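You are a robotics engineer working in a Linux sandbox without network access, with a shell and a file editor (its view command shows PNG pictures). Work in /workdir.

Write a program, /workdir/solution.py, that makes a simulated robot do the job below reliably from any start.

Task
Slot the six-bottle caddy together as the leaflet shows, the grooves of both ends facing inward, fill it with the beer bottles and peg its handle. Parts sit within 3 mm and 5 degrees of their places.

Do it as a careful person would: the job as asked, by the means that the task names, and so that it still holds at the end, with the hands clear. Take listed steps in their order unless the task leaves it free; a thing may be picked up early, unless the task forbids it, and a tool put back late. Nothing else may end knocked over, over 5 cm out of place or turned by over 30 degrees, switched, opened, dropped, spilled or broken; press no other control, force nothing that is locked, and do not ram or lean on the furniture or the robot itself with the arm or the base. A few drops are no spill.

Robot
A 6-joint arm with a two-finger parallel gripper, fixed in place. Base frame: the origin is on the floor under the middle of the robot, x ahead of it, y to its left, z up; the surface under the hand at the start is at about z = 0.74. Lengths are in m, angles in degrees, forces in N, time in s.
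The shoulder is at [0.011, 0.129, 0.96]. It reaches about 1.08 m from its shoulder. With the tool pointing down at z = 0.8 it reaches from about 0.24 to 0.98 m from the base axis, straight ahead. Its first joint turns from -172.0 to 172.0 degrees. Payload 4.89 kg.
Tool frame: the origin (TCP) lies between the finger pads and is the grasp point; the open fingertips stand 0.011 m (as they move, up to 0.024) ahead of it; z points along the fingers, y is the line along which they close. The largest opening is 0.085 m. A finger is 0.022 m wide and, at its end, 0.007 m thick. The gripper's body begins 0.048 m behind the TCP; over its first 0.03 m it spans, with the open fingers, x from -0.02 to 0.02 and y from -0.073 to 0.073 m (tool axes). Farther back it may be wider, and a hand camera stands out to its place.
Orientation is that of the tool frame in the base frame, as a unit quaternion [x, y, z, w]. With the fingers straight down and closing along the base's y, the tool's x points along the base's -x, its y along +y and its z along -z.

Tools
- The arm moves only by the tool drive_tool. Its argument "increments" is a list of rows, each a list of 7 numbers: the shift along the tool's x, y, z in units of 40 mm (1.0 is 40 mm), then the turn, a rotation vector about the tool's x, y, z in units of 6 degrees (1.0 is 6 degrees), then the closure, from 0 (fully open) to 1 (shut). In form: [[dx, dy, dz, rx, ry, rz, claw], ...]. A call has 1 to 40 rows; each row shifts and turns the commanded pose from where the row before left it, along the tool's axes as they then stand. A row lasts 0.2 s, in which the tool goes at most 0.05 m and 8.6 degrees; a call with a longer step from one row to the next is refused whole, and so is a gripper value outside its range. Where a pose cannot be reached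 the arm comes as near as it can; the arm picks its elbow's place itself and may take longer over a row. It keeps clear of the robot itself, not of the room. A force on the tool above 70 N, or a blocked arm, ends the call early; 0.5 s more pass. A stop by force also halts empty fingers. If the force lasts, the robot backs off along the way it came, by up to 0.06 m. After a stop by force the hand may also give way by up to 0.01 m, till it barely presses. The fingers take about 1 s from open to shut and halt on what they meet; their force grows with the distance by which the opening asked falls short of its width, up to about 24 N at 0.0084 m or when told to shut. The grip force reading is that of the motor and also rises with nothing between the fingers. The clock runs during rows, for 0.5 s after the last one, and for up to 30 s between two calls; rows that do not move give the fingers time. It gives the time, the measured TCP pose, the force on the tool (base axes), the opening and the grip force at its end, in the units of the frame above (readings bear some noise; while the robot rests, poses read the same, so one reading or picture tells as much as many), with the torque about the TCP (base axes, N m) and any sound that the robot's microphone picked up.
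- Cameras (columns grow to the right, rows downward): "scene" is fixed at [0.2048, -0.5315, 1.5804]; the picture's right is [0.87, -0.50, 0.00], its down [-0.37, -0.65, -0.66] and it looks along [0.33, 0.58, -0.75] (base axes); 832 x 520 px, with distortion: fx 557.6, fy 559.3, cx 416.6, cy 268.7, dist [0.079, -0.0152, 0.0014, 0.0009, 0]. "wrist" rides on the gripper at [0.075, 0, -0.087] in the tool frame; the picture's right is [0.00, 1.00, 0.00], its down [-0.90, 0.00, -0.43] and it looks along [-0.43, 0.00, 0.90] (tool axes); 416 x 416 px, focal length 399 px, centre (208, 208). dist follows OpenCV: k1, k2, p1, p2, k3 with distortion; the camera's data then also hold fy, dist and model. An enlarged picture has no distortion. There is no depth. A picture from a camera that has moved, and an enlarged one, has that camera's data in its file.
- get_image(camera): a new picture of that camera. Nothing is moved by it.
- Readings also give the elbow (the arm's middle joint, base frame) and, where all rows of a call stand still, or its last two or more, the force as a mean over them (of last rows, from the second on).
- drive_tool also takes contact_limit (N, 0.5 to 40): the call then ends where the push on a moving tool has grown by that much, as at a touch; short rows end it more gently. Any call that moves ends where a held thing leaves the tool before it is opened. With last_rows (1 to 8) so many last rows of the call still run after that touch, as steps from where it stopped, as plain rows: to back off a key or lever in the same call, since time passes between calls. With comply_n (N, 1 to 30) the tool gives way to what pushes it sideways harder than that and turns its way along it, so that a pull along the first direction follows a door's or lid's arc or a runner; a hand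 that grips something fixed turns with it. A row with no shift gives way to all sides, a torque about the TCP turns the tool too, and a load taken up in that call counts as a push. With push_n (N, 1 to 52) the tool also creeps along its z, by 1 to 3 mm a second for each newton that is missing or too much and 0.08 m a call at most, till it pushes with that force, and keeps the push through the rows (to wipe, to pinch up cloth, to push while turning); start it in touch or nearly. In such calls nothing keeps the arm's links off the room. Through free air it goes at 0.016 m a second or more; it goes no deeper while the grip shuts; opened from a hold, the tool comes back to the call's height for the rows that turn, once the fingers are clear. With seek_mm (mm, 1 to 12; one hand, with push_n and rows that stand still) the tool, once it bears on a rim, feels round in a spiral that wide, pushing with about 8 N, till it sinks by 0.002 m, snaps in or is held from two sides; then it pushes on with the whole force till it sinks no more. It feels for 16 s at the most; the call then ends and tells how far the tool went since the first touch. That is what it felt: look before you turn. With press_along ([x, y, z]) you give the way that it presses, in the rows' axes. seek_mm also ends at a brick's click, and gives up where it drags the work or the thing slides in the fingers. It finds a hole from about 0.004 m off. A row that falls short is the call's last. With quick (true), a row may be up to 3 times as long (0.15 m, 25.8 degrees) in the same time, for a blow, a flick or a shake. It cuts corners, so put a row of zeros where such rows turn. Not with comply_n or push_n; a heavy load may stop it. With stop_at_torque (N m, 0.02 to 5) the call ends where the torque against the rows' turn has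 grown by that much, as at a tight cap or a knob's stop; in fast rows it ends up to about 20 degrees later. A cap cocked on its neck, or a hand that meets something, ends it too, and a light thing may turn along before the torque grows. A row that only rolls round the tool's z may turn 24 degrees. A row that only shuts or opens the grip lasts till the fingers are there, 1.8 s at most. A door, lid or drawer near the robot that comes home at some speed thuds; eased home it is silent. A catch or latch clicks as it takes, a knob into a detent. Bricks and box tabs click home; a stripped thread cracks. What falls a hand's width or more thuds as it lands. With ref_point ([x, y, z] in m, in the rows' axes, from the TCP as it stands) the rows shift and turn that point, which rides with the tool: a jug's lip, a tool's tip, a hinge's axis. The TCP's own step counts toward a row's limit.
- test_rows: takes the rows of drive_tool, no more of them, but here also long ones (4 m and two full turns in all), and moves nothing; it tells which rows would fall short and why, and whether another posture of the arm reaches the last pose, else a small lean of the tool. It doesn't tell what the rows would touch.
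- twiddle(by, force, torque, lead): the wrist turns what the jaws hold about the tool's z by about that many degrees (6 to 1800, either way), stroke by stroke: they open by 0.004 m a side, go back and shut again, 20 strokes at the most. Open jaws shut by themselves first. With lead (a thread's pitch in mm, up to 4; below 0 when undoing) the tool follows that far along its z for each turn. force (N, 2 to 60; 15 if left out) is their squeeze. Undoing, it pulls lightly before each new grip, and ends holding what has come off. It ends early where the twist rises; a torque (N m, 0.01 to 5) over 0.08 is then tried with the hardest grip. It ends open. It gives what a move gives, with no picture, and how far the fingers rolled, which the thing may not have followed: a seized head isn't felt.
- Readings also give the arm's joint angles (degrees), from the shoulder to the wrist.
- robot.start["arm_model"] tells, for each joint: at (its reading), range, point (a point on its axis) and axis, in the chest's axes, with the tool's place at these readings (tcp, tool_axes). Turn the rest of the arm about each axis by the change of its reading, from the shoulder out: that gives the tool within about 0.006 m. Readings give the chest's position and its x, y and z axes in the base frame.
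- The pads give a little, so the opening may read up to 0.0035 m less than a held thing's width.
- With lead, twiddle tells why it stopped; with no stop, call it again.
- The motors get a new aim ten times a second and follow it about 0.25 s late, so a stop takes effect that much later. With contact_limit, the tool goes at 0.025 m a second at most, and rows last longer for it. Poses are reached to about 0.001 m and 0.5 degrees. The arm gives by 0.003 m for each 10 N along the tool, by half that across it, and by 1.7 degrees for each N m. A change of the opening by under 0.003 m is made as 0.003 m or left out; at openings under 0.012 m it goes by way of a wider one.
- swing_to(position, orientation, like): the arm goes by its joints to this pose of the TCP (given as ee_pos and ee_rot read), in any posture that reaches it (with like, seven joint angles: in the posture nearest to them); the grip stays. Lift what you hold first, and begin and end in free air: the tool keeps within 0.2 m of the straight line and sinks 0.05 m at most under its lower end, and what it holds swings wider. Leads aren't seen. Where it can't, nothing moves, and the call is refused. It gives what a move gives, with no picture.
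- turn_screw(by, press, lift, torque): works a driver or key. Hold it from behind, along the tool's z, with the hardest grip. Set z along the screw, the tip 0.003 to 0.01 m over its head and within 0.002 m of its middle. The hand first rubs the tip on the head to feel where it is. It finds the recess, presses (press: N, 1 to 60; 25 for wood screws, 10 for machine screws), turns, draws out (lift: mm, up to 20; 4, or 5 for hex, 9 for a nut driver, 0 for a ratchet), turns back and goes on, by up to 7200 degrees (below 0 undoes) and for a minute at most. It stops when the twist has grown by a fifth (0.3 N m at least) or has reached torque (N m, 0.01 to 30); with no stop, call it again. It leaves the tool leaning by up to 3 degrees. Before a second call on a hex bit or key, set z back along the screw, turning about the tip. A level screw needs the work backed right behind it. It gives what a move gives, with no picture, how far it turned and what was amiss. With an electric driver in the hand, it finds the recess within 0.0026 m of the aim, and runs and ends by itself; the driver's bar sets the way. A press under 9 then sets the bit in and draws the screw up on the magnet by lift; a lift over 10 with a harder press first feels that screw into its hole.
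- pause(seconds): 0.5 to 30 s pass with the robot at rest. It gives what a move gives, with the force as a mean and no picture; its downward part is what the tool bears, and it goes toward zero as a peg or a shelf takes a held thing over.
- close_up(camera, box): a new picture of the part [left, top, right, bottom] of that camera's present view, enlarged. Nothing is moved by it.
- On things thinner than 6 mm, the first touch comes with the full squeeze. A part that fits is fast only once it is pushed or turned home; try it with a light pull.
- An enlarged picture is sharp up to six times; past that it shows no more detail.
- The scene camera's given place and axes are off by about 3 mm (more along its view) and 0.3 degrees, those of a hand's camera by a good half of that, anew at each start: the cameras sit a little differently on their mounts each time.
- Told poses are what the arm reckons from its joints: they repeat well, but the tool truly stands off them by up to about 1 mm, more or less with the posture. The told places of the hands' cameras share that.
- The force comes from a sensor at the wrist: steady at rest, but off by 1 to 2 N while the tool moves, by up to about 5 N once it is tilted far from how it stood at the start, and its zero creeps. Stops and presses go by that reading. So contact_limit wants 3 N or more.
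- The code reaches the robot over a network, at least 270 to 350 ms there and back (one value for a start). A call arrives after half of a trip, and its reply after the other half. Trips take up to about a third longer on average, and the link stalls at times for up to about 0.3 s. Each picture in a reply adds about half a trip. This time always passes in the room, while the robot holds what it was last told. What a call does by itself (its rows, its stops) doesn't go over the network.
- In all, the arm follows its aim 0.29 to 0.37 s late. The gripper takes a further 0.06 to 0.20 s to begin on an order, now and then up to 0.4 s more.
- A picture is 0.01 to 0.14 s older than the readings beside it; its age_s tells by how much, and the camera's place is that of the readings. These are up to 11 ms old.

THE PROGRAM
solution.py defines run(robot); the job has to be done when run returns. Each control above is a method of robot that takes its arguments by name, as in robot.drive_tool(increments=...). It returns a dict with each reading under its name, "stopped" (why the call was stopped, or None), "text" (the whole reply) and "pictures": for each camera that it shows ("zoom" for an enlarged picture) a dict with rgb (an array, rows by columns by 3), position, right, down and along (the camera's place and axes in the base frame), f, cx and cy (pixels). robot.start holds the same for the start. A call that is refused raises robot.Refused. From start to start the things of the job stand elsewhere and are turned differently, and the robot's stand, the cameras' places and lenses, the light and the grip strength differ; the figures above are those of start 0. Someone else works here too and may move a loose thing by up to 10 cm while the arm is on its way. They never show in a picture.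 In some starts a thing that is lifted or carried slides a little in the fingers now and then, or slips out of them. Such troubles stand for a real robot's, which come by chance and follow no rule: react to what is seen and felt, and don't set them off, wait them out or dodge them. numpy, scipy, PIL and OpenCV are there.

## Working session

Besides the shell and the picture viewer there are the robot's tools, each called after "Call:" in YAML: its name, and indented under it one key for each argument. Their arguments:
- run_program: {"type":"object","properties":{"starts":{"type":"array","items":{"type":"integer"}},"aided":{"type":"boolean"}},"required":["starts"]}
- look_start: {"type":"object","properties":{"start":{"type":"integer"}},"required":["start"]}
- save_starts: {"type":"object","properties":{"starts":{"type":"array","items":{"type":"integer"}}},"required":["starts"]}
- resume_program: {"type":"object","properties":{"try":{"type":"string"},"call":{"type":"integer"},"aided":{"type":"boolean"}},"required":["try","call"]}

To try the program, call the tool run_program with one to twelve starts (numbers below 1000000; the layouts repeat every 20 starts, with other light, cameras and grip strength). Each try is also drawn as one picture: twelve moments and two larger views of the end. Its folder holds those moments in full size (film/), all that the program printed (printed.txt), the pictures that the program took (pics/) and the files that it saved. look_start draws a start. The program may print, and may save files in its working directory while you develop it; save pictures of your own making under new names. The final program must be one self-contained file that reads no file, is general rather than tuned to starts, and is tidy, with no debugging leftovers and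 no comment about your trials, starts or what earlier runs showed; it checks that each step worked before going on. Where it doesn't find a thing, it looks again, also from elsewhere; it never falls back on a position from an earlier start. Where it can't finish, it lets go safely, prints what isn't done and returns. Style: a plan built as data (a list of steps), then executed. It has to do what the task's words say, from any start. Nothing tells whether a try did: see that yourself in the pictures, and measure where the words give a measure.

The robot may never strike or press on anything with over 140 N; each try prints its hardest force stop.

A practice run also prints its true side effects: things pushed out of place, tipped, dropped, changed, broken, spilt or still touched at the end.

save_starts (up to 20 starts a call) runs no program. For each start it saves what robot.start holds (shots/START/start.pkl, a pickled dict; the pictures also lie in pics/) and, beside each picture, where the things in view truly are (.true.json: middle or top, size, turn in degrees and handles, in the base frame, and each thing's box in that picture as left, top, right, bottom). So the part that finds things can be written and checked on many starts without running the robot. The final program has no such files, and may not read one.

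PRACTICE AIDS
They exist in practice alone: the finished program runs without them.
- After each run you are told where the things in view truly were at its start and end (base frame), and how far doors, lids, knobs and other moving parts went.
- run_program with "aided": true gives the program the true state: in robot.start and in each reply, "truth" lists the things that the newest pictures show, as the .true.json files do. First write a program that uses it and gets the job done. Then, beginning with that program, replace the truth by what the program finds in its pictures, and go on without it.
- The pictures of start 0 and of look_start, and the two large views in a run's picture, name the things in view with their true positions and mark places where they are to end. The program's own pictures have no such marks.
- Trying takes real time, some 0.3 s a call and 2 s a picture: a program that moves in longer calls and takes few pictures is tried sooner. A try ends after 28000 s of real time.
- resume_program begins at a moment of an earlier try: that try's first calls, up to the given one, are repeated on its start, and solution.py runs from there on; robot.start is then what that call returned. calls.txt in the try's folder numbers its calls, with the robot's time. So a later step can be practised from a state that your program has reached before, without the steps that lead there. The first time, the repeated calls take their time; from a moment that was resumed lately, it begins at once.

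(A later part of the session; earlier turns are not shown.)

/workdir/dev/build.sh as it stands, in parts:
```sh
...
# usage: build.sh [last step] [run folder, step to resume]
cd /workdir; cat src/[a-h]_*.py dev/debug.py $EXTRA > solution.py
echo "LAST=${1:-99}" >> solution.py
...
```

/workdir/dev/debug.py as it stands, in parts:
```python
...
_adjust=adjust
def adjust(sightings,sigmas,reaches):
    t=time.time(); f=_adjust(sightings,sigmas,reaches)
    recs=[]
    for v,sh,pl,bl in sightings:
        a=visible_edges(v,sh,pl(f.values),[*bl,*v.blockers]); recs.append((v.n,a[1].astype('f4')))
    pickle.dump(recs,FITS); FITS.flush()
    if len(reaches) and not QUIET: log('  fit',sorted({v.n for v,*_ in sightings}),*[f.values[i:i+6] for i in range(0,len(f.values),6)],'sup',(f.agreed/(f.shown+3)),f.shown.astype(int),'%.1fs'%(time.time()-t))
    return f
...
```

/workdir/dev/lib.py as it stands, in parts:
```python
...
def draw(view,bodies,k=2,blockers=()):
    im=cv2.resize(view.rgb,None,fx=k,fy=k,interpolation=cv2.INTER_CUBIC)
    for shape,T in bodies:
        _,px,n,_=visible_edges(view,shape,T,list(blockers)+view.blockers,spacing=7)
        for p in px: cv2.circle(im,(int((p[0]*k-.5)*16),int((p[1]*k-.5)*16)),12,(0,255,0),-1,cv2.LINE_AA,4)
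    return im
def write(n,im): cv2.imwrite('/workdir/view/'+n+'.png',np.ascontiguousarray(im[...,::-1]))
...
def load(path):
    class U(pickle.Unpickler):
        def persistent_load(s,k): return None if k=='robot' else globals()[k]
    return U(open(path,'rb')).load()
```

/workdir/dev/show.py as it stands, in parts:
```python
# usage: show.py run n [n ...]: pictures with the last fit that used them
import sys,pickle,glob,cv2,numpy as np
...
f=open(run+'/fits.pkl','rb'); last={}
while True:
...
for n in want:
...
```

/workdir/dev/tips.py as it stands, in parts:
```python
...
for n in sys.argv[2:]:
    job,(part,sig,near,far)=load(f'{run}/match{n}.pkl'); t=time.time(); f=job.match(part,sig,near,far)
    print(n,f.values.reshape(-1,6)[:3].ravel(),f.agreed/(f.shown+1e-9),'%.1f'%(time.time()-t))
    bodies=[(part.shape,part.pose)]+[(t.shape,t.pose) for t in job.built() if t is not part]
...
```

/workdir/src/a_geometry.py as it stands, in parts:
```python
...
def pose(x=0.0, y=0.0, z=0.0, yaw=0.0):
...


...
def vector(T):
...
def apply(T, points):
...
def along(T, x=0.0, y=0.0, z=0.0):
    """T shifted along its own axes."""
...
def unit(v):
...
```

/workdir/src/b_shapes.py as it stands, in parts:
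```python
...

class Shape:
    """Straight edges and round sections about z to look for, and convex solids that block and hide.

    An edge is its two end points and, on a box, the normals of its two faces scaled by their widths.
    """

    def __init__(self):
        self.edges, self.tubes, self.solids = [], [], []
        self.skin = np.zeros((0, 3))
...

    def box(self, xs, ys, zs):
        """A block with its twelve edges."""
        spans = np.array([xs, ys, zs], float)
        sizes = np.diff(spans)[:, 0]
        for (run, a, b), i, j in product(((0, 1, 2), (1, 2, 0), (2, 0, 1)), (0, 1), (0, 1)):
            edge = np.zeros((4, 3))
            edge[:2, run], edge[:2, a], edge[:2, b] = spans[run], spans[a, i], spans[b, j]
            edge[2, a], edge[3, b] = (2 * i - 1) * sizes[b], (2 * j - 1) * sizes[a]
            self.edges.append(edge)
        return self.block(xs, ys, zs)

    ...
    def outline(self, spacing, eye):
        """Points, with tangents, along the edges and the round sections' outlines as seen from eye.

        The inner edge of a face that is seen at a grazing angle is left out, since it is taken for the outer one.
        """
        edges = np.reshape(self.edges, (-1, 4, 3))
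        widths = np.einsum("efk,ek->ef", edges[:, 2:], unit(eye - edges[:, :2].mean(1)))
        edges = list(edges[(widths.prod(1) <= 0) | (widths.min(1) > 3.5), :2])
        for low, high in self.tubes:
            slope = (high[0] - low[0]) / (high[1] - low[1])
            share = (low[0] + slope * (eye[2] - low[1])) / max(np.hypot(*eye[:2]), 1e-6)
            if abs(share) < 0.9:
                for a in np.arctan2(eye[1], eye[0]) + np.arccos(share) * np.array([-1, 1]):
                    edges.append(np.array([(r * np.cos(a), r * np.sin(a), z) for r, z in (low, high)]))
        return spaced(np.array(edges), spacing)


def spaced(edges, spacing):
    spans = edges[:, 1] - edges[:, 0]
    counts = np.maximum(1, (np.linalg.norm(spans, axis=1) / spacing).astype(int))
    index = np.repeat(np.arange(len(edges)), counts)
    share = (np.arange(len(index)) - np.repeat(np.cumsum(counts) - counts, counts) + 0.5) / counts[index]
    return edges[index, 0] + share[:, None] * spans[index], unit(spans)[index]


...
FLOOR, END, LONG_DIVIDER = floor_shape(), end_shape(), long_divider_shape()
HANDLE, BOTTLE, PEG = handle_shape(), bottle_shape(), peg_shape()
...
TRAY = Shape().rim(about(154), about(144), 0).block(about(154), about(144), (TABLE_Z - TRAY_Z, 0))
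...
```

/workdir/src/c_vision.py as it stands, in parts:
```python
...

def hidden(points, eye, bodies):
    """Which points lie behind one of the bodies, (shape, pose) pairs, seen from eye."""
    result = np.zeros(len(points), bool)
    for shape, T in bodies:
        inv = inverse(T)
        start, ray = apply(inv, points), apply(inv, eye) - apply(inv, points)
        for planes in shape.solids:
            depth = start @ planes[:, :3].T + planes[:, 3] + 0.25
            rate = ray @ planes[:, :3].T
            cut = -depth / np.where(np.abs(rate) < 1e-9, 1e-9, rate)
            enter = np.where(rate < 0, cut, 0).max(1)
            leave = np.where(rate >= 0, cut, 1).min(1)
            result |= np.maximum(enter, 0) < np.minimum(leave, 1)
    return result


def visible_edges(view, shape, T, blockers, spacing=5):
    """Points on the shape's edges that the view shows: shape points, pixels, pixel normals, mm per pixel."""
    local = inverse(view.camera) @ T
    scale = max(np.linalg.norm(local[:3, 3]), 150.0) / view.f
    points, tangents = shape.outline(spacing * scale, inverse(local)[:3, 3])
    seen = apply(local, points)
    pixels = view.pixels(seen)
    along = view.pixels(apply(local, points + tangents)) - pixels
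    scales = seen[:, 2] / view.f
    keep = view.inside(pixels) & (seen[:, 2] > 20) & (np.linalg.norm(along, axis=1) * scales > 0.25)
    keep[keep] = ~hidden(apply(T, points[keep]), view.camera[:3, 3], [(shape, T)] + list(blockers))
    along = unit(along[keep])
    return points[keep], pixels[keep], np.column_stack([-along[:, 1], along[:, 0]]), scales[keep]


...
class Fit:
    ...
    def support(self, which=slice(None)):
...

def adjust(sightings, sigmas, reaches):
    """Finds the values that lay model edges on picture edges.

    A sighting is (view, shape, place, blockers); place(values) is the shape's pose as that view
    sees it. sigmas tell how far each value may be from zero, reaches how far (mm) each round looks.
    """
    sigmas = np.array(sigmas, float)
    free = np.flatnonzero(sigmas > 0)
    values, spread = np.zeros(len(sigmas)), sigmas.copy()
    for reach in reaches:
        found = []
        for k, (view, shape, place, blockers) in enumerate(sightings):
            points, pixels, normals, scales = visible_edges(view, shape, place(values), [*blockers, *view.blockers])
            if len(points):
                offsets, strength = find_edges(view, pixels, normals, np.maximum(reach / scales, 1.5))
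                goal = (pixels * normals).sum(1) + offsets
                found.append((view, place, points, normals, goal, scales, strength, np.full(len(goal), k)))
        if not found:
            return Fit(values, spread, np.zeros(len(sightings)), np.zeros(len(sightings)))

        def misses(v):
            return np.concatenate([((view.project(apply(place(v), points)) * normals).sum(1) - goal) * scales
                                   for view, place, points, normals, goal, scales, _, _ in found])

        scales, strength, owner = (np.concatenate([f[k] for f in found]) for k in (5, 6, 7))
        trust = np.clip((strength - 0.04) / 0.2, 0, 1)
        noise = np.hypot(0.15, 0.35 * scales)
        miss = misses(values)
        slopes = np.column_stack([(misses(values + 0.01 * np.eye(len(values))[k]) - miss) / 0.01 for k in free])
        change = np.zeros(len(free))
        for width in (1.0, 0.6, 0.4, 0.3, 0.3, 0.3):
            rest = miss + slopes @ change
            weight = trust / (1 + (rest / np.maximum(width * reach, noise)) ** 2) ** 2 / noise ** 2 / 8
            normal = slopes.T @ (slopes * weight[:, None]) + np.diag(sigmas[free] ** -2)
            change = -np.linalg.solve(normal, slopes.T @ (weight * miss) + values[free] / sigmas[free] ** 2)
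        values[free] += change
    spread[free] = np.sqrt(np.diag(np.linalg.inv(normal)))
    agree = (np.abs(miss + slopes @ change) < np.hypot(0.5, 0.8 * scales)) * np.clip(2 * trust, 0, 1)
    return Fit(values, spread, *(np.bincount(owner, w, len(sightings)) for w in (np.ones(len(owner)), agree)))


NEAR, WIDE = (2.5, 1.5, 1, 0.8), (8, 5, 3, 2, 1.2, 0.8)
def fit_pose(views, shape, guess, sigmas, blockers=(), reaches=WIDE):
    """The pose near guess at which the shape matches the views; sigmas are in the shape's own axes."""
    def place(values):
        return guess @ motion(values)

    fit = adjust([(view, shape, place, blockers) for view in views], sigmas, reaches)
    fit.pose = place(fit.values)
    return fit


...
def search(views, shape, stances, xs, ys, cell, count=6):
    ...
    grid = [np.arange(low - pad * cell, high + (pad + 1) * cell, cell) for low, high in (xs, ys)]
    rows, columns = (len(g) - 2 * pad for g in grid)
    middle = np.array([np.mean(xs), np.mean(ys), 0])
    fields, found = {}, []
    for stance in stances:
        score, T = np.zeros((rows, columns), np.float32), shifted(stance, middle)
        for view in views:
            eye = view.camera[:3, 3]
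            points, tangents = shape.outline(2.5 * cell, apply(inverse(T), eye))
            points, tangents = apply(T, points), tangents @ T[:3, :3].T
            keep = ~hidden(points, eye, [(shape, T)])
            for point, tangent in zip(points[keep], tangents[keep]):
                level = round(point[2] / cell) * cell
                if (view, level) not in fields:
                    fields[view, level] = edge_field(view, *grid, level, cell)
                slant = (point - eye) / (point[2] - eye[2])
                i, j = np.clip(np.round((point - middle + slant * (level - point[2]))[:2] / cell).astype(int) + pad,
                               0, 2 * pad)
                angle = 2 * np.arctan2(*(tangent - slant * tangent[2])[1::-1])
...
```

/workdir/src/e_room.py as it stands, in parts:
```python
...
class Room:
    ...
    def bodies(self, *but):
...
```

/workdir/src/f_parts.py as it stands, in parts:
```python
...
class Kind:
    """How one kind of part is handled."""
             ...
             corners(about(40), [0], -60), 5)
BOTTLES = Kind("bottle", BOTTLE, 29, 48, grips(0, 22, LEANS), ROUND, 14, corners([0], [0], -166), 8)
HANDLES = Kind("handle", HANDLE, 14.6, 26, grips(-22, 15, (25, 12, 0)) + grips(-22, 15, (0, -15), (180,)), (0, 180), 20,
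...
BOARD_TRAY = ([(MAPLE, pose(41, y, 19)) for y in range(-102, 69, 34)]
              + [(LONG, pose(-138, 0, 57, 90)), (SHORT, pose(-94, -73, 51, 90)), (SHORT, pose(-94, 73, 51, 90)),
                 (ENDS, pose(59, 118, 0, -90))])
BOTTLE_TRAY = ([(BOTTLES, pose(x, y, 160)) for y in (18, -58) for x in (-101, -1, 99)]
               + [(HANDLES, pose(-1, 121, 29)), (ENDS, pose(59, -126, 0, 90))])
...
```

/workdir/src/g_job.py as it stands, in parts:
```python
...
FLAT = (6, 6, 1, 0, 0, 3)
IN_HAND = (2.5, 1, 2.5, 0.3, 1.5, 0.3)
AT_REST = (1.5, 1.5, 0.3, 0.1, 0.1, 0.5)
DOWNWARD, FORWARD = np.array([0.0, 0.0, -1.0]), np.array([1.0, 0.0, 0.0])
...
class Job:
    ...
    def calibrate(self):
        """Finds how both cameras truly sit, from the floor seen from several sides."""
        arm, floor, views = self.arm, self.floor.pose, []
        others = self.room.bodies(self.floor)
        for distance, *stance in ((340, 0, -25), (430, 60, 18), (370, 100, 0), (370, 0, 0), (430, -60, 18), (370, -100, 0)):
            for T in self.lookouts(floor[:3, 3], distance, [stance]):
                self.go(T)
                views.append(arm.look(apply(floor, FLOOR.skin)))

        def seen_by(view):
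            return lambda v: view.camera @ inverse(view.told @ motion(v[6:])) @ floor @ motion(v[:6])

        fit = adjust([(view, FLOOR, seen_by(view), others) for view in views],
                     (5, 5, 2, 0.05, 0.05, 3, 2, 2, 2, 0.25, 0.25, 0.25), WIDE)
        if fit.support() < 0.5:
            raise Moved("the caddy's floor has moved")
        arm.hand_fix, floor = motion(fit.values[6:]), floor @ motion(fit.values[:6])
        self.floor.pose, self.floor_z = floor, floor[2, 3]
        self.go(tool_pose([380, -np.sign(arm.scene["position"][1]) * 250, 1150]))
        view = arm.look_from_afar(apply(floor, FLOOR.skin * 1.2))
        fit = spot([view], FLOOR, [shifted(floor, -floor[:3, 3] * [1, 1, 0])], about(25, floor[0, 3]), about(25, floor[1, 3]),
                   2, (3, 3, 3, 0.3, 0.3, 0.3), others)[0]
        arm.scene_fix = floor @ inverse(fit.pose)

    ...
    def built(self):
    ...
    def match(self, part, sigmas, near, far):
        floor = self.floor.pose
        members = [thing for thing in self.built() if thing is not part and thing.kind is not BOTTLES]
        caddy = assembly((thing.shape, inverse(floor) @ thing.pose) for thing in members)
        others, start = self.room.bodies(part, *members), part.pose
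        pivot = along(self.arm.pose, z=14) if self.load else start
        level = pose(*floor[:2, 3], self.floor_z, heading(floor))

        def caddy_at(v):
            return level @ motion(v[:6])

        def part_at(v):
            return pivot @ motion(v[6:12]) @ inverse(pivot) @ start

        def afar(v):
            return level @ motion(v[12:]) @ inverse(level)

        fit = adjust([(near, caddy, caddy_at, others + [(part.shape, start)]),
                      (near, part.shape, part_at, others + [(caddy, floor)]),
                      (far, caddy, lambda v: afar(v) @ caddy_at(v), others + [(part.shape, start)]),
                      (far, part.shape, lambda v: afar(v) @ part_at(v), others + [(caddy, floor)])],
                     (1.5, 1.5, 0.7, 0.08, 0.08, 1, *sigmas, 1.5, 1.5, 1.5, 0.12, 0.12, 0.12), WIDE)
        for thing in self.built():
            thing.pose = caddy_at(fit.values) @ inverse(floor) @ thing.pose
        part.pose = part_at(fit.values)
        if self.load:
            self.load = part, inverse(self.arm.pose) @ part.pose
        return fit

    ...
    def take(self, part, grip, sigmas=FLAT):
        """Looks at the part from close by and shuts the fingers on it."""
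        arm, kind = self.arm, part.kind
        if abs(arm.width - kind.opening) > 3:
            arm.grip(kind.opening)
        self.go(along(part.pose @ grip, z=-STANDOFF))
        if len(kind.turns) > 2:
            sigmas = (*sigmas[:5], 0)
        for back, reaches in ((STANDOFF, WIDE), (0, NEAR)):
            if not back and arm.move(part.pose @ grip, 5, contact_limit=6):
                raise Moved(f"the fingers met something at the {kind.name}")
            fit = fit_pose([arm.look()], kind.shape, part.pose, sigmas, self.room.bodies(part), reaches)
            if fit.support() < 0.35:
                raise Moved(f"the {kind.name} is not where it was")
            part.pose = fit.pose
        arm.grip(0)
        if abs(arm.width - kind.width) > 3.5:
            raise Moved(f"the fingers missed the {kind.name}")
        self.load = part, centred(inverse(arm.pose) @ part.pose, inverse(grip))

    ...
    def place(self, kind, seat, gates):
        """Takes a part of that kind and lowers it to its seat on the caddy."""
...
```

View /workdir/view/p.png

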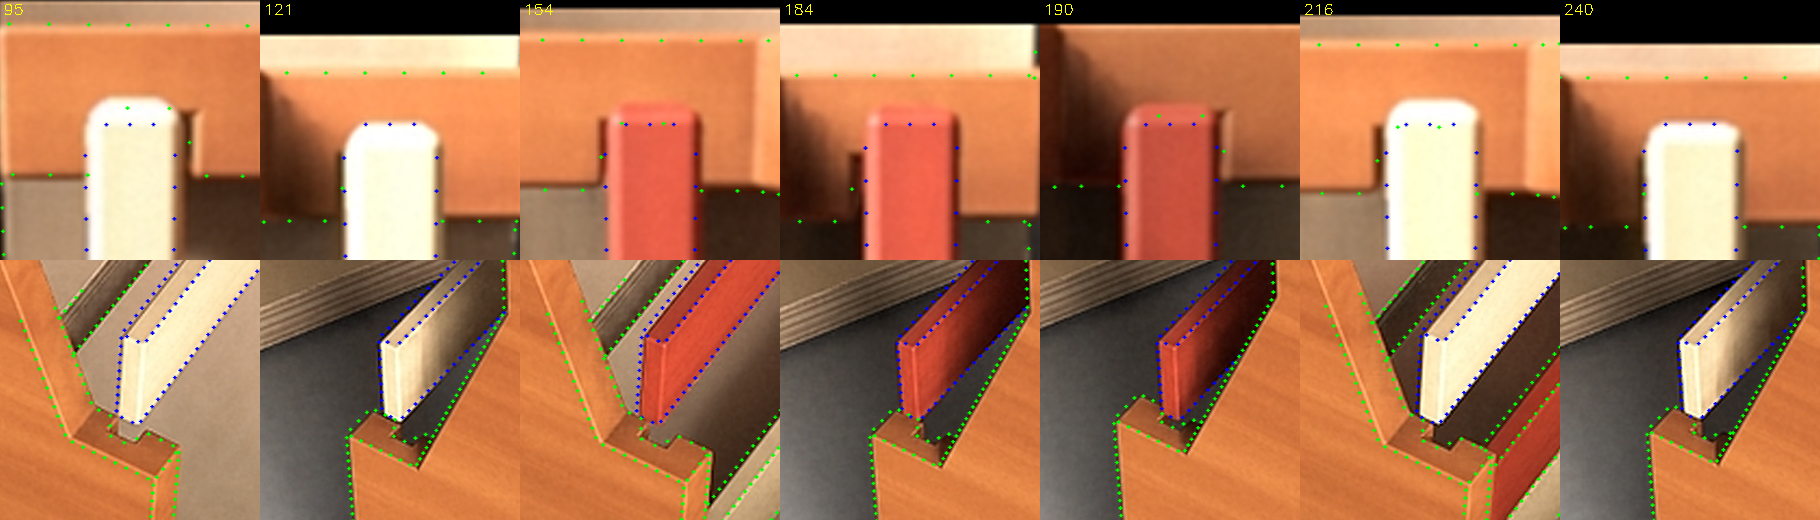

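```bash
cd /workdir && python3 dev/show.py 017 281 288 289 309 314 321 333 353 385
```

```text
(no output)
```

View /workdir/view/p.png

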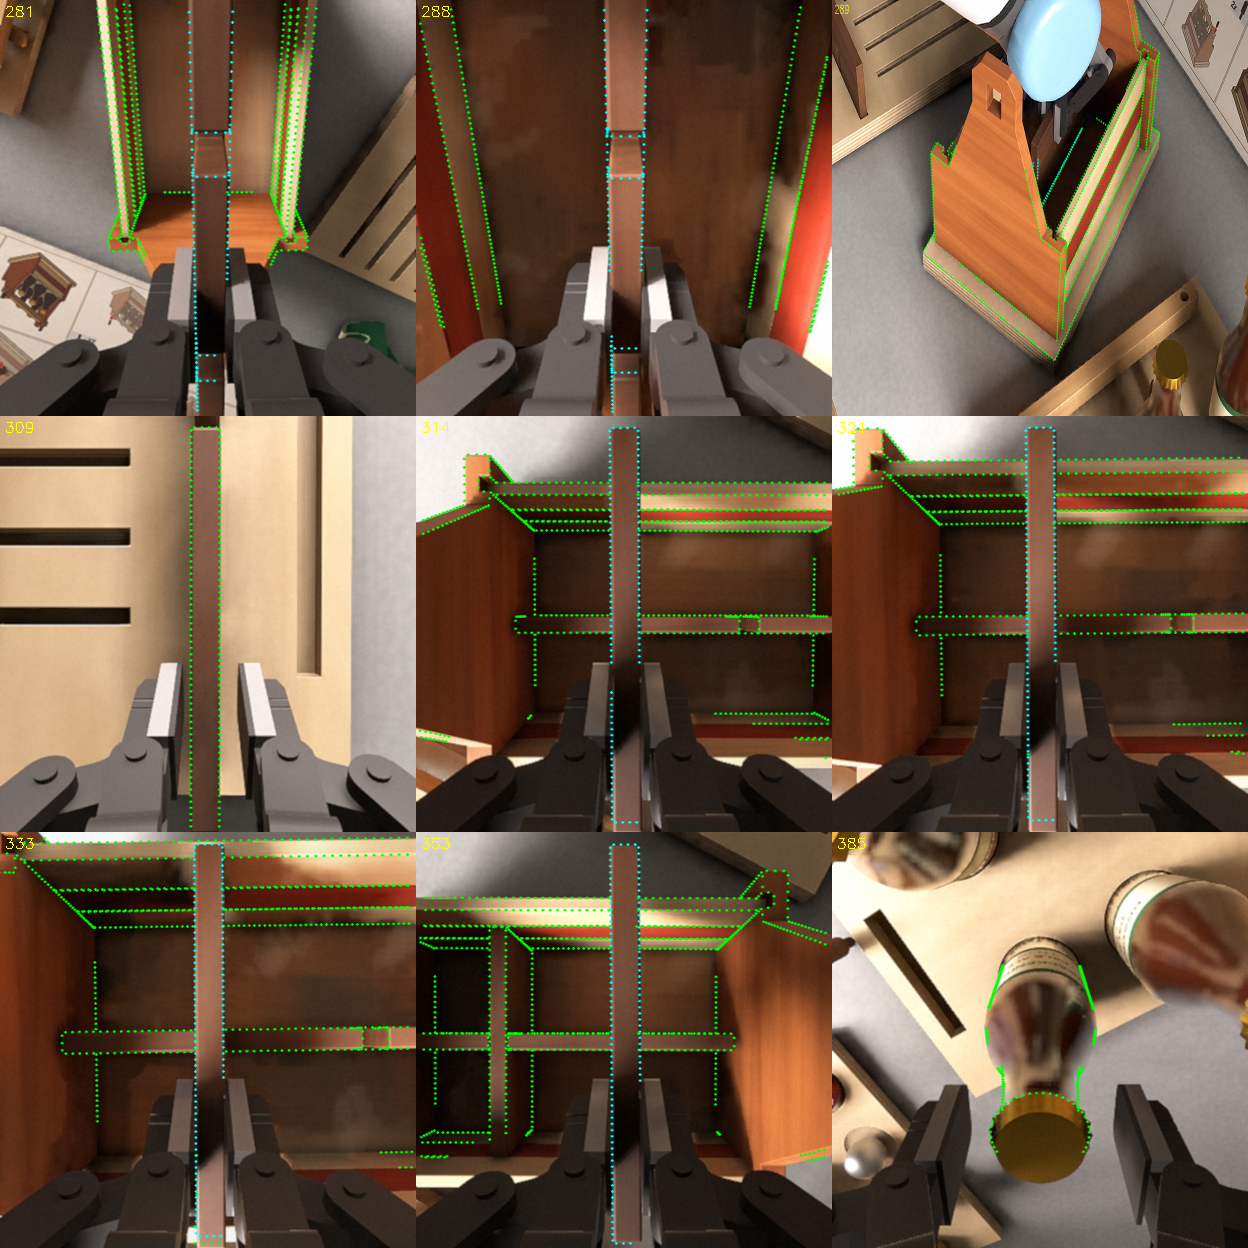

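```bash
cd /workdir && python3 - <<'E'
p='src/b_shapes.py'; s=open(p).read()
a=s.index('        """Points, with tangents, along'); b=s.index('        for low, high in self.tubes:')
s=s[:a]+'''        """Points, with tangents, along the edges and the round sections' outlines as seen from eye.

        A box's edges are rounded; those that lie within its outline count only between two well-seen faces.
        """
        edges = np.reshape(self.edges, (-1, 4, 3))
        plain = ~edges[:, 2].any(1)
        ends, faces = edges[~plain, :2], edges[~plain, 2:]
        widths = np.einsum("efk,ek->ef", faces, unit(eye - ends.mean(1)))
        outer = widths.prod(1) < 0
        shares = np.where(outer[:, None], np.abs(widths / np.linalg.norm(faces, axis=2))[:, ::-1], 1)
        inset = ROUNDING * np.einsum("ef,efk->ek", 1 - unit(shares), unit(faces))
        edges = [*edges[plain, :2], *(ends - inset[:, None])[outer | (widths.min(1) > 9)]]
'''+s[b:]
s=s.replace("class Shape:","ROUNDING = 1.2\n\n\nclass Shape:")
s=s.replace('''    def box(self, xs, ys, zs):
        """A block with its twelve edges."""''','''    def box(self, xs, ys, zs):
        """A block with its twelve edges."""''')
open(p,'w').write(s)
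p='src/c_vision.py'; s=open(p).read()
s=s.replace('''            depth = start @ planes[:, :3].T + planes[:, 3] + 0.25
''','''            depth = start @ planes[:, :3].T + planes[:, 3] + margin
''').replace('''def hidden(points, eye, bodies):
    """Which points lie behind one of the bodies, (shape, pose) pairs, seen from eye."""''','''def hidden(points, eye, bodies, margin=0.45):
    """Which points lie behind one of the bodies, (shape, pose) pairs, seen from eye, by more than the margin."""''')
s=s.replace('''def adjust(sightings, sigmas, reaches):''','''def adjust(sightings, blockers, sigmas, reaches):''')
s=s.replace('''    A sighting is (view, shape, place, blockers); place(values) is the shape's pose as that view
    sees it. sigmas tell how far each value may be from zero, reaches how far (mm) each round looks.''','''    A sighting is (view, shape, place); place(values) is the shape's pose as that view sees it.
    sigmas tell how far each value may be from zero, reaches how far (mm) each round looks.''')
s=s.replace('''        for k, (view, shape, place, blockers) in enumerate(sightings):
            points, pixels, normals, scales = visible_edges(view, shape, place(values), [*blockers, *view.blockers])
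''','''        for k, (view, shape, place) in enumerate(sightings):
            fellows = [(s, at(values)) for v, s, at in sightings if v is view and at is not place]
            points, pixels, normals, scales = visible_edges(view, shape, place(values), [*blockers, *fellows])
''')
s=s.replace('''    keep[keep] = ~hidden(apply(T, points[keep]), view.camera[:3, 3], [(shape, T)] + list(blockers))
''','''    for bodies, margin in (([(shape, T)], 1.1), ([*blockers, *view.blockers], 0.2)):
        keep[keep] = ~hidden(apply(T, points[keep]), view.camera[:3, 3], bodies, margin)
''').replace("def hidden(points, eye, bodies, margin=0.45)","def hidden(points, eye, bodies, margin)").replace("keep = ~hidden(points, eye, [(shape, T)])","keep = ~hidden(points, eye, [(shape, T)], 1.1)")
s=s.replace("adjust([(view, shape, place, blockers) for view in views], sigmas, reaches)","adjust([(view, shape, place) for view in views], blockers, sigmas, reaches)")
open(p,'w').write(s)
p='src/g_job.py'; s=open(p).read()
s=s.replace("adjust([(view, FLOOR, seen_by(view), others) for view in views],","adjust([(view, FLOOR, seen_by(view)) for view in views], others,")
a=s.index('        fit = adjust([(near, caddy'); b=s.index('        for thing in self.built():\n            thing.pose = caddy_at')
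s=s[:a]+'''        sightings = [(near, caddy, caddy_at), (near, part.shape, part_at),
                     (far, caddy, lambda v: afar(v) @ caddy_at(v)), (far, part.shape, lambda v: afar(v) @ part_at(v))]
        fit = adjust(sightings, others, (*CADDY, *sigmas, *SCENE), (3, *NEAR))
        if self.load:
            slid = adjust(sightings, others, (*CADDY, *SLID, *SCENE), (12, *WIDE))
            self.gain = slid.agreed - fit.agreed, slid.values[6:12]
            if (slid.agreed - fit.agreed)[1::2].sum() > 3 + 0.06 * fit.shown[1::2].sum():
                fit = slid
'''+s[b:]
s=s.replace("IN_HAND = (2.5, 1, 2.5, 0.3, 1.5, 0.3)\n","IN_HAND, SLID = (2, 0.8, 0.4, 0.2, 0.6, 0.2), (5, 1, 5, 0.3, 4, 0.3)\nCADDY, SCENE = (1.5, 1.5, 0.7, 0.08, 0.08, 1), (1.5, 1.5, 1.5, 0.12, 0.12, 0.12)\n")
open(p,'w').write(s)
p='src/f_parts.py'; s=open(p).read()
s=s.replace('Kind("bottle", BOTTLE, 29,','Kind("bottle", BOTTLE, 26.5,')
open(p,'w').write(s)
p='dev/debug.py'; s=open(p).read()
s=s.replace("def adjust(sightings,sigmas,reaches):\n    t=time.time(); f=_adjust(sightings,sigmas,reaches)","def adjust(sightings,bl,sigmas,reaches):\n    t=time.time(); f=_adjust(sightings,bl,sigmas,reaches)").replace("    for v,sh,pl,bl in sightings:\n        a=visible_edges(v,sh,pl(f.values),[*bl,*v.blockers])","    for v,sh,pl in sightings:\n        a=visible_edges(v,sh,pl(f.values),[*bl,*[(s,at(f.values)) for w,s,at in sightings if w is v and at is not pl]])")
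open(p,'w').write(s)
p='dev/tips.py'; s=open(p).read()
s=s.replace("f=job.match(part,sig,near,far)","f=job.match(part,IN_HAND if job.load else AT_REST,near,far)").replace("'%.1f'%(time.time()-t))","'%.1f'%(time.time()-t),*getattr(job,'gain',()))").replace("f.values.reshape(-1,6)[:3].ravel()","f.values[:12]")
open(p,'w').write(s)
E
python3 dev/tips.py 017 95 121 154 184 190 216 240
```

```text
95 [ 0.14  0.48 -0.25 -0.01  0.03 -0.01  1.22  0.57  0.08 -0.04 -0.23 -0.02] [0.94 1.   0.98 1.  ] 0.6 [-1.47  0.    2.    0.  ] [ 1.33  0.58  0.12 -0.13 -0.61 -0.02]
121 [ 0.72 -0.03 -0.53  0.02 -0.01  0.07  3.07  0.61 -0.22 -0.03  0.47 -0.04] [0.97 0.97 0.98 0.98] 0.6 [-2.93  4.03  2.26  0.  ] [ 3.43  0.64 -1.64  0.02 -0.27 -0.07]
154 [ 0.14 -0.12 -0.63  0.   -0.02  0.08  1.21  0.68 -0.18 -0.02  0.32 -0.02] [0.97 0.93 0.99 1.  ] 0.7 [-3.72  0.    0.    0.  ] [ 1.3   0.68 -0.89  0.03  0.2  -0.04]
184 [ 0.62 -0.21 -0.78  0.04 -0.02  0.01  1.83  0.75 -0.25 -0.03  0.5  -0.03] [0.91 0.94 0.97 0.67] 0.7 [-8.02 -0.94 -3.47  8.  ] [ 5.19  0.8  -2.74  0.06 -0.68 -0.08]
190 [-0.02  0.14 -0.56  0.03 -0.01  0.06 -0.07  0.15 -0.12  0.01  0.14 -0.14] [0.98 1.   0.98 0.88] 0.7 [-0.05 -3.   -2.27  7.  ] [ 1.39  0.2  -0.85  0.03  0.05 -0.31]
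216 [-0.52 -0.01 -0.36  0.03  0.   -0.    2.73  0.66 -0.01  0.02 -0.02 -0.  ] [0.95 0.91 0.98 1.  ] 0.7 [ 4.89  0.   -3.55 -1.  ] [ 3.39  0.65 -0.31  0.09  0.04 -0.02]
240 [ 0.58  0.21 -0.87  0.04 -0.01  0.04  3.72  0.61 -0.28 -0.04  0.58 -0.02] [0.93 0.99 0.98 0.92] 0.7 [ 1.15  2.77 -3.79  3.  ] [ 4.05  0.63 -2.34  0.02 -0.09 -0.07]
```

View /workdir/view/p.png

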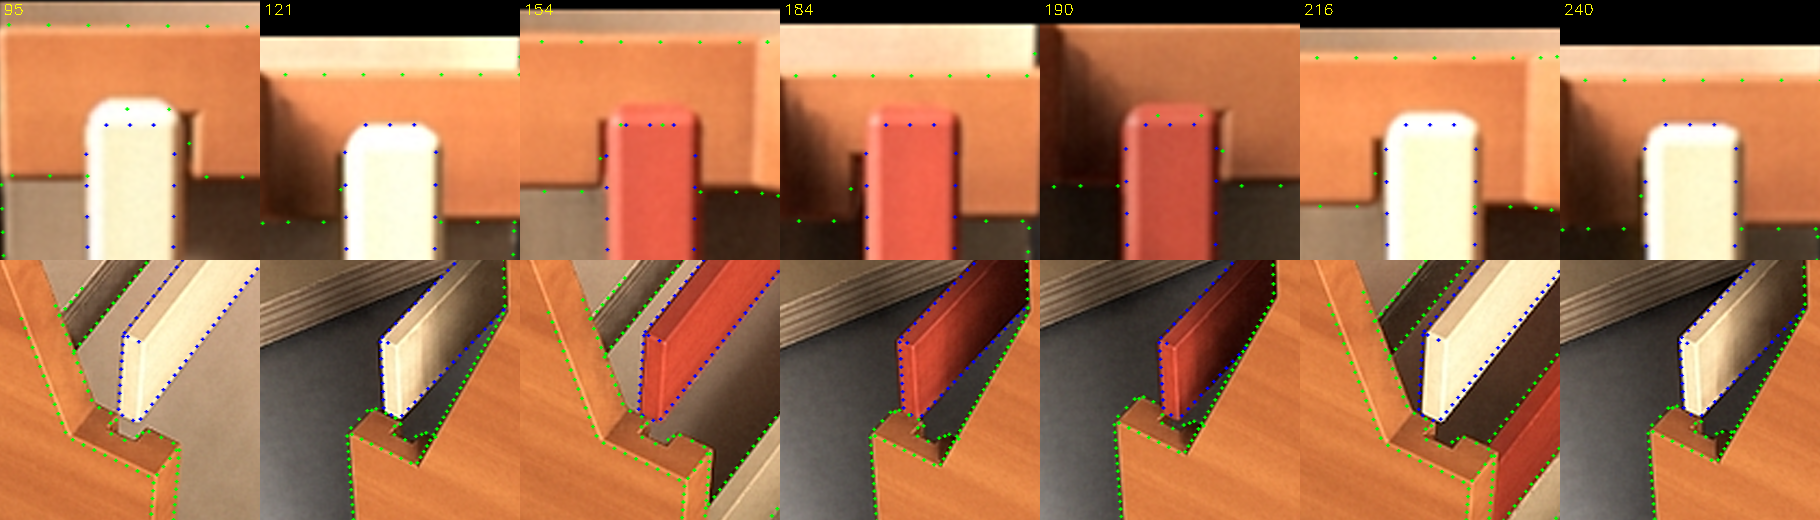

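```bash
cd /workdir && python3 - <<'E'
p='src/b_shapes.py'; s=open(p).read()
s=s.replace('''def spaced(edges, spacing):
''','''def spaced(edges, spacing):
    """Points along the edges, their tangents, and how many points share the edge of each."""
''').replace("return edges[index, 0] + share[:, None] * spans[index], unit(spans)[index]","return edges[index, 0] + share[:, None] * spans[index], unit(spans)[index], counts[index]")
open(p,'w').write(s)
p='src/c_vision.py'; s=open(p).read()
s=s.replace('''    """Points on the shape's edges that the view shows: shape points, pixels, pixel normals, mm per pixel."""''','''    """Points on the shape's edges that the view shows: shape points, pixels, pixel normals, mm per pixel, weights."""''')
s=s.replace("points, tangents = shape.outline(spacing * scale","points, tangents, counts = shape.outline(spacing * scale")
s=s.replace("np.column_stack([-along[:, 1], along[:, 0]]), scales[keep]\n","np.column_stack([-along[:, 1], along[:, 0]]), scales[keep], weights[keep]\n")
s=s.replace("    scales = seen[:, 2] / view.f\n","    scales = seen[:, 2] / view.f\n    weights = 0.5 / np.sqrt(np.maximum(counts, 3)) / ((0.12 + 3e-4 * seen[:, 2]) ** 2 + (0.35 * scales) ** 2)\n")
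s=s.replace("points, pixels, normals, scales = visible_edges(view, shape, place(values), [*blockers, *fellows])","points, pixels, normals, scales, weights = visible_edges(view, shape, place(values), [*blockers, *fellows])")
s=s.replace("goal, scales, strength, np.full(len(goal), k)))","goal, scales, weights, strength, np.full(len(goal), k)))")
s=s.replace("for view, place, points, normals, goal, scales, _, _ in found])","for view, place, points, normals, goal, scales, *_ in found])")
s=s.replace("scales, strength, owner = (np.concatenate([f[k] for f in found]) for k in (5, 6, 7))","scales, weights, strength, owner = (np.concatenate([f[k] for f in found]) for k in (5, 6, 7, 8))")
s=s.replace("weight = trust / (1 + (rest / np.maximum(width * reach, noise)) ** 2) ** 2 / noise ** 2 / 8","weight = weights * trust / (1 + (rest / np.maximum(width * reach, noise)) ** 2) ** 2")
s=s.replace("points, tangents = shape.outline(2.5 * cell","points, tangents, _ = shape.outline(2.5 * cell")
open(p,'w').write(s)
p='src/g_job.py'; s=open(p).read()
s=s.replace("part.pose, sigmas, self.room.bodies(part), reaches)","part.pose, sigmas, self.room.bodies(part, *self.trays), reaches)")
open(p,'w').write(s)
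E
sed -i 's/_,px,n,_=visible_edges(view,shape,T,list(blockers)+view.blockers,spacing=7)/px=visible_edges(view,shape,T,list(blockers))[1]/' dev/lib.py
python3 dev/tips.py 017 95 121 154 184 190 216 240; python3 - <<'E'
exec(open('/workdir/dev/lib.py').read())
for f in sorted(glob.glob('/workdir/runs/017_start0/pose*.pkl'),key=lambda f:int(f.split('pose')[1][:-4])):
    job,(views,shape,guess,sig,bl,reaches)=load(f)
    bl=[b for b in bl if b[0] is not TRAY]
    fit=fit_pose(views,shape,guess,sig,bl,WIDE); print(f[-11:],fit.values,fit.support().round(2))
E
```

```text
95 [ 0.23  0.49 -0.26 -0.01  0.02 -0.07  1.1   0.56  0.02 -0.    0.02 -0.01] [0.95 1.   0.98 1.  ] 0.6 [0.   2.   0.26 2.  ] [2.27 0.52 1.04 0.01 1.93 0.  ]
121 [ 0.71  0.07 -0.24  0.    0.    0.1   3.1   0.59 -0.89 -0.01  0.5  -0.04] [0.96 0.95 0.98 0.98] 0.6 [-0.87  4.46  0.98 23.12] [ 3.1   0.59 -0.89 -0.01  0.5  -0.04]
154 [ 0.15 -0.12 -0.42 -0.01 -0.01  0.06  1.27  0.65 -0.03 -0.01  0.14 -0.01] [0.97 0.93 0.99 0.98] 0.6 [-3.07  0.   -2.    1.  ] [ 1.24  0.66 -0.62 -0.01  0.32 -0.03]
184 [ 0.61 -0.15 -0.32  0.02 -0.    0.06  5.24  0.7  -1.63  0.    0.17 -0.06] [0.91 0.92 0.97 0.78] 0.6 [ 2.15  0.01 -2.32 32.  ] [ 5.24  0.7  -1.63  0.    0.17 -0.06]
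190 [ 0.03  0.12 -0.44  0.03 -0.    0.11 -0.05  0.09 -0.04  0.    0.07 -0.02] [0.98 1.   0.98 1.  ] 0.6 [-0.    0.   -2.94  2.  ] [ 1.19  0.09 -0.4   0.01  0.67 -0.14]
216 [-0.42 -0.02 -0.21  0.01 -0.02  0.01  3.48  0.63  0.01  0.01  0.11 -0.  ] [0.92 1.   0.98 1.  ] 0.6 [ 0.72  0.    0.67 -1.  ] [3.01 0.62 0.44 0.02 1.42 0.01]
240 [ 0.5   0.38 -0.3   0.    0.    0.04  3.56  0.6  -1.05 -0.01  1.15 -0.03] [0.94 0.98 0.98 0.94] 0.7 [ 2.03  0.23  0.   20.72] [ 3.56  0.6  -1.05 -0.01  1.15 -0.03]
/pose88.pkl [-2.77 -0.27  0.21  0.    0.   -0.16] 0.98
/pose90.pkl [-3.25  0.15  0.07  0.    0.    0.03] 0.96
pose115.pkl [-3.26 -0.27  0.2   0.    0.   -0.17] 0.98
pose117.pkl [-3.38  0.26  0.07  0.    0.    0.04] 0.98
pose147.pkl [-4.13 -0.29 -0.09  0.    0.   -0.23] 0.88
pose149.pkl [-4.3   0.29 -0.09  0.    0.   -0.03] 0.98
pose178.pkl [-4.76 -0.1   0.05  0.    0.   -0.17] 0.98
pose180.pkl [-4.89  0.11 -0.14  0.    0.    0.03] 0.98
pose210.pkl [-3.88 -0.04  0.2   0.    0.   -0.12] 0.98
pose212.pkl [-3.9   0.03  0.04  0.    0.   -0.02] 0.98
pose234.pkl [-3.95  0.09  0.11  0.    0.   -0.09] 0.98
pose236.pkl [-4.19  0.03 -0.16  0.    0.   -0.  ] 0.97
pose275.pkl [ 0.45  3.76  1.    0.    0.   -0.11] 0.93
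pose277.pkl [-0.15  0.27  0.59  0.    0.   -0.02] 0.94
pose307.pkl [-1.28  3.2  -0.07  0.    0.    0.  ] 0.95
pose309.pkl [-0.48  0.5  -0.13  0.    0.   -0.2 ] 0.96
pose346.pkl [-0.69  4.34  0.54  0.    0.    0.25] 0.89
pose348.pkl [ 0.   -0.31  0.84  0.    0.   -0.16] 0.98
pose383.pkl [-1.03 -1.05  0.54  0.    0.    0.  ] 0.55
pose385.pkl [-0.42  0.05  1.18  0.    0.    0.  ] 0.64
```

View /workdir/view/p.png

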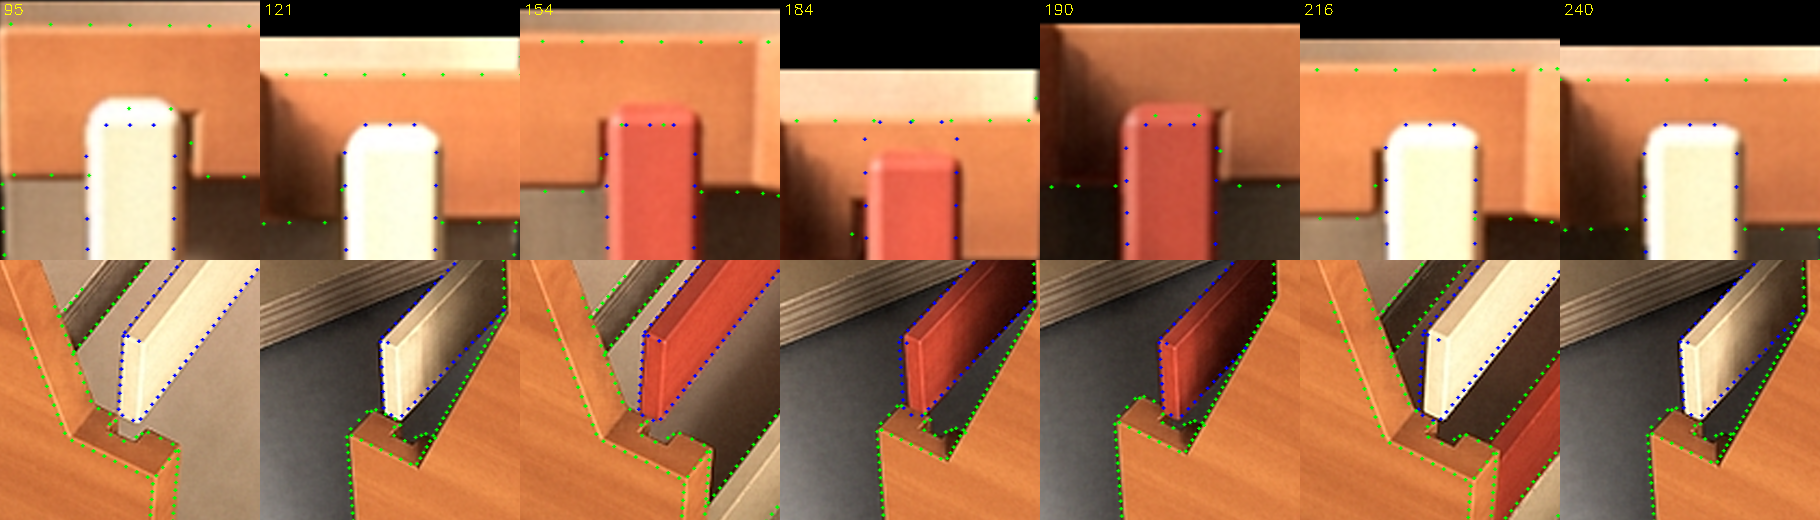

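```bash
cd /workdir; cat > /tmp/c.py <<'E'
exec(open('/workdir/dev/lib.py').read())
for n in range(20):
    tr={}
    for f in glob.glob(f'/workdir/shots/{n}/pics/*.true.json'):
        for t in json.load(open(f))['things']: tr[t['name'],tuple(t['centre'])]=t
    P=lambda t:pose(*np.array(t['centre'])*1000,t['yaw'])
    ends=sorted([P(t) for (k,_),t in tr.items() if k=='caddy end'],key=lambda T:-T[1,3])
    fl=[vector(P(t))[[0,1,5]].round() for (k,_),t in tr.items() if k=='caddy floor']
    out=[]
    for e,L,name in zip(ends,(BOARD_TRAY,BOTTLE_TRAY),('slat','bottle')):
        T=e@inverse(L[-1][1]); q=[apply(inverse(T),P(t)[:3,3])[:2].round() for (k,_),t in tr.items() if name in k]
        out.append((vector(T)[[0,1,5]].round(),np.min(q,0) if q else None))
    pg=[(apply(inverse(T),P(t)[:3,3])[:2].round(),t['tilt']) for (k,_),t in tr.items() if 'peg' in k and t['centre'][2]<.765]
    print(n,*fl,*out[0],*out[1],pg)
E
python3 /tmp/c.py | sed 's/array//g; s/  */ /g'
```

```text
0 [ 628. 85. -153.] [573. 390. 0.] [ 41. -102.] [ 573. -210. 0.] [-101. 18.] [(([ 18., -158.]), 0)]
1 [ 765. 198. -171.] [723. 490. 0.] [ 41. -102.] [ 723. -110. 0.] [-101. 18.] []
2 [706. 80. -87.] [617. 393. -6.] [ 40. -102.] [ 605. -224. 2.] [-101. 17.] []
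3 [ 653. 70. -164.] [637. 393. -4.] [ 40. -102.] [ 625. -216. 2.] [-100. 18.] []
4 [748. 140. -88.] [712. 442. -1.] [ 41. -101.] [ 724. -170. -3.] [-102. 18.] [(([-104., -192.]), 90)]
5 [758. 101. 2.] [751. 390. -5.] [ 40. -101.] [ 690. -221. 6.] [-101. 17.] [(([188., -68.]), 0)]
6 [612. 131. -92.] [594. 439. -4.] [ 41. -103.] [ 573. -160. 0.] [-101. 18.] []
7 [642. 180. -99.] [642. 489. -5.] [ 41. -102.] [ 613. -123. 0.] [-101. 18.] []
8 [ 705. 60. -169.] [687. 393. 2.] [ 41. -102.] [ 688. -219. -1.] [-103. 16.] []
9 [738. 189. -92.] [723. 490. 0.] [ 41. -102.] [ 692. -113. 1.] [-102. 18.] []
10 [750. 134. -98.] [673. 440. 0.] [ 41. -102.] [ 659. -170. -1.] [-102. 17.] []
11 [760. 34. -95.] [723. 340. 0.] [ 41. -102.] [ 723. -260. 0.] [-101. 18.] [(([ 70., -153.]), 0), (([-127., -187.]), 90)]
12 [700. 37. -80.] [673. 340. 0.] [ 41. -102.] [ 681. -271. 2.] [-100. 18.] []
13 [591. 142. -4.] [578. 443. -10.] [ 41. -102.] [ 573. -160. 0.] [-101. 18.] [(([-203., 60.]), 90)]
14 [701. 119. -89.] [648. 440. -2.] [ 42. -103.] [ 638. -174. 2.] [-100. 18.] []
15 [773. 65. 174.] [720. 394. -14.] [ 41. -103.] [ 696. -222. 0.] [-101. 17.] []
16 [710. 184. -93.] [665. 494. -6.] [ 41. -102.] [ 661. -119. 1.] [-102. 17.] []
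17 [644. 192. -86.] [611. 494. 2.] [ 40. -102.] [ 573. -110. 0.] [-101. 18.] [(([167., -40.]), 0)]
18 [ 700. 78. -173.] [690. 392. -1.] [ 40. -101.] [ 659. -224. 7.] [-102. 17.] []
19 [661. 138. -92.] [620. 440. 0.] [ 40. -102.] [ 607. -178. 8.] [-102. 18.] []
```

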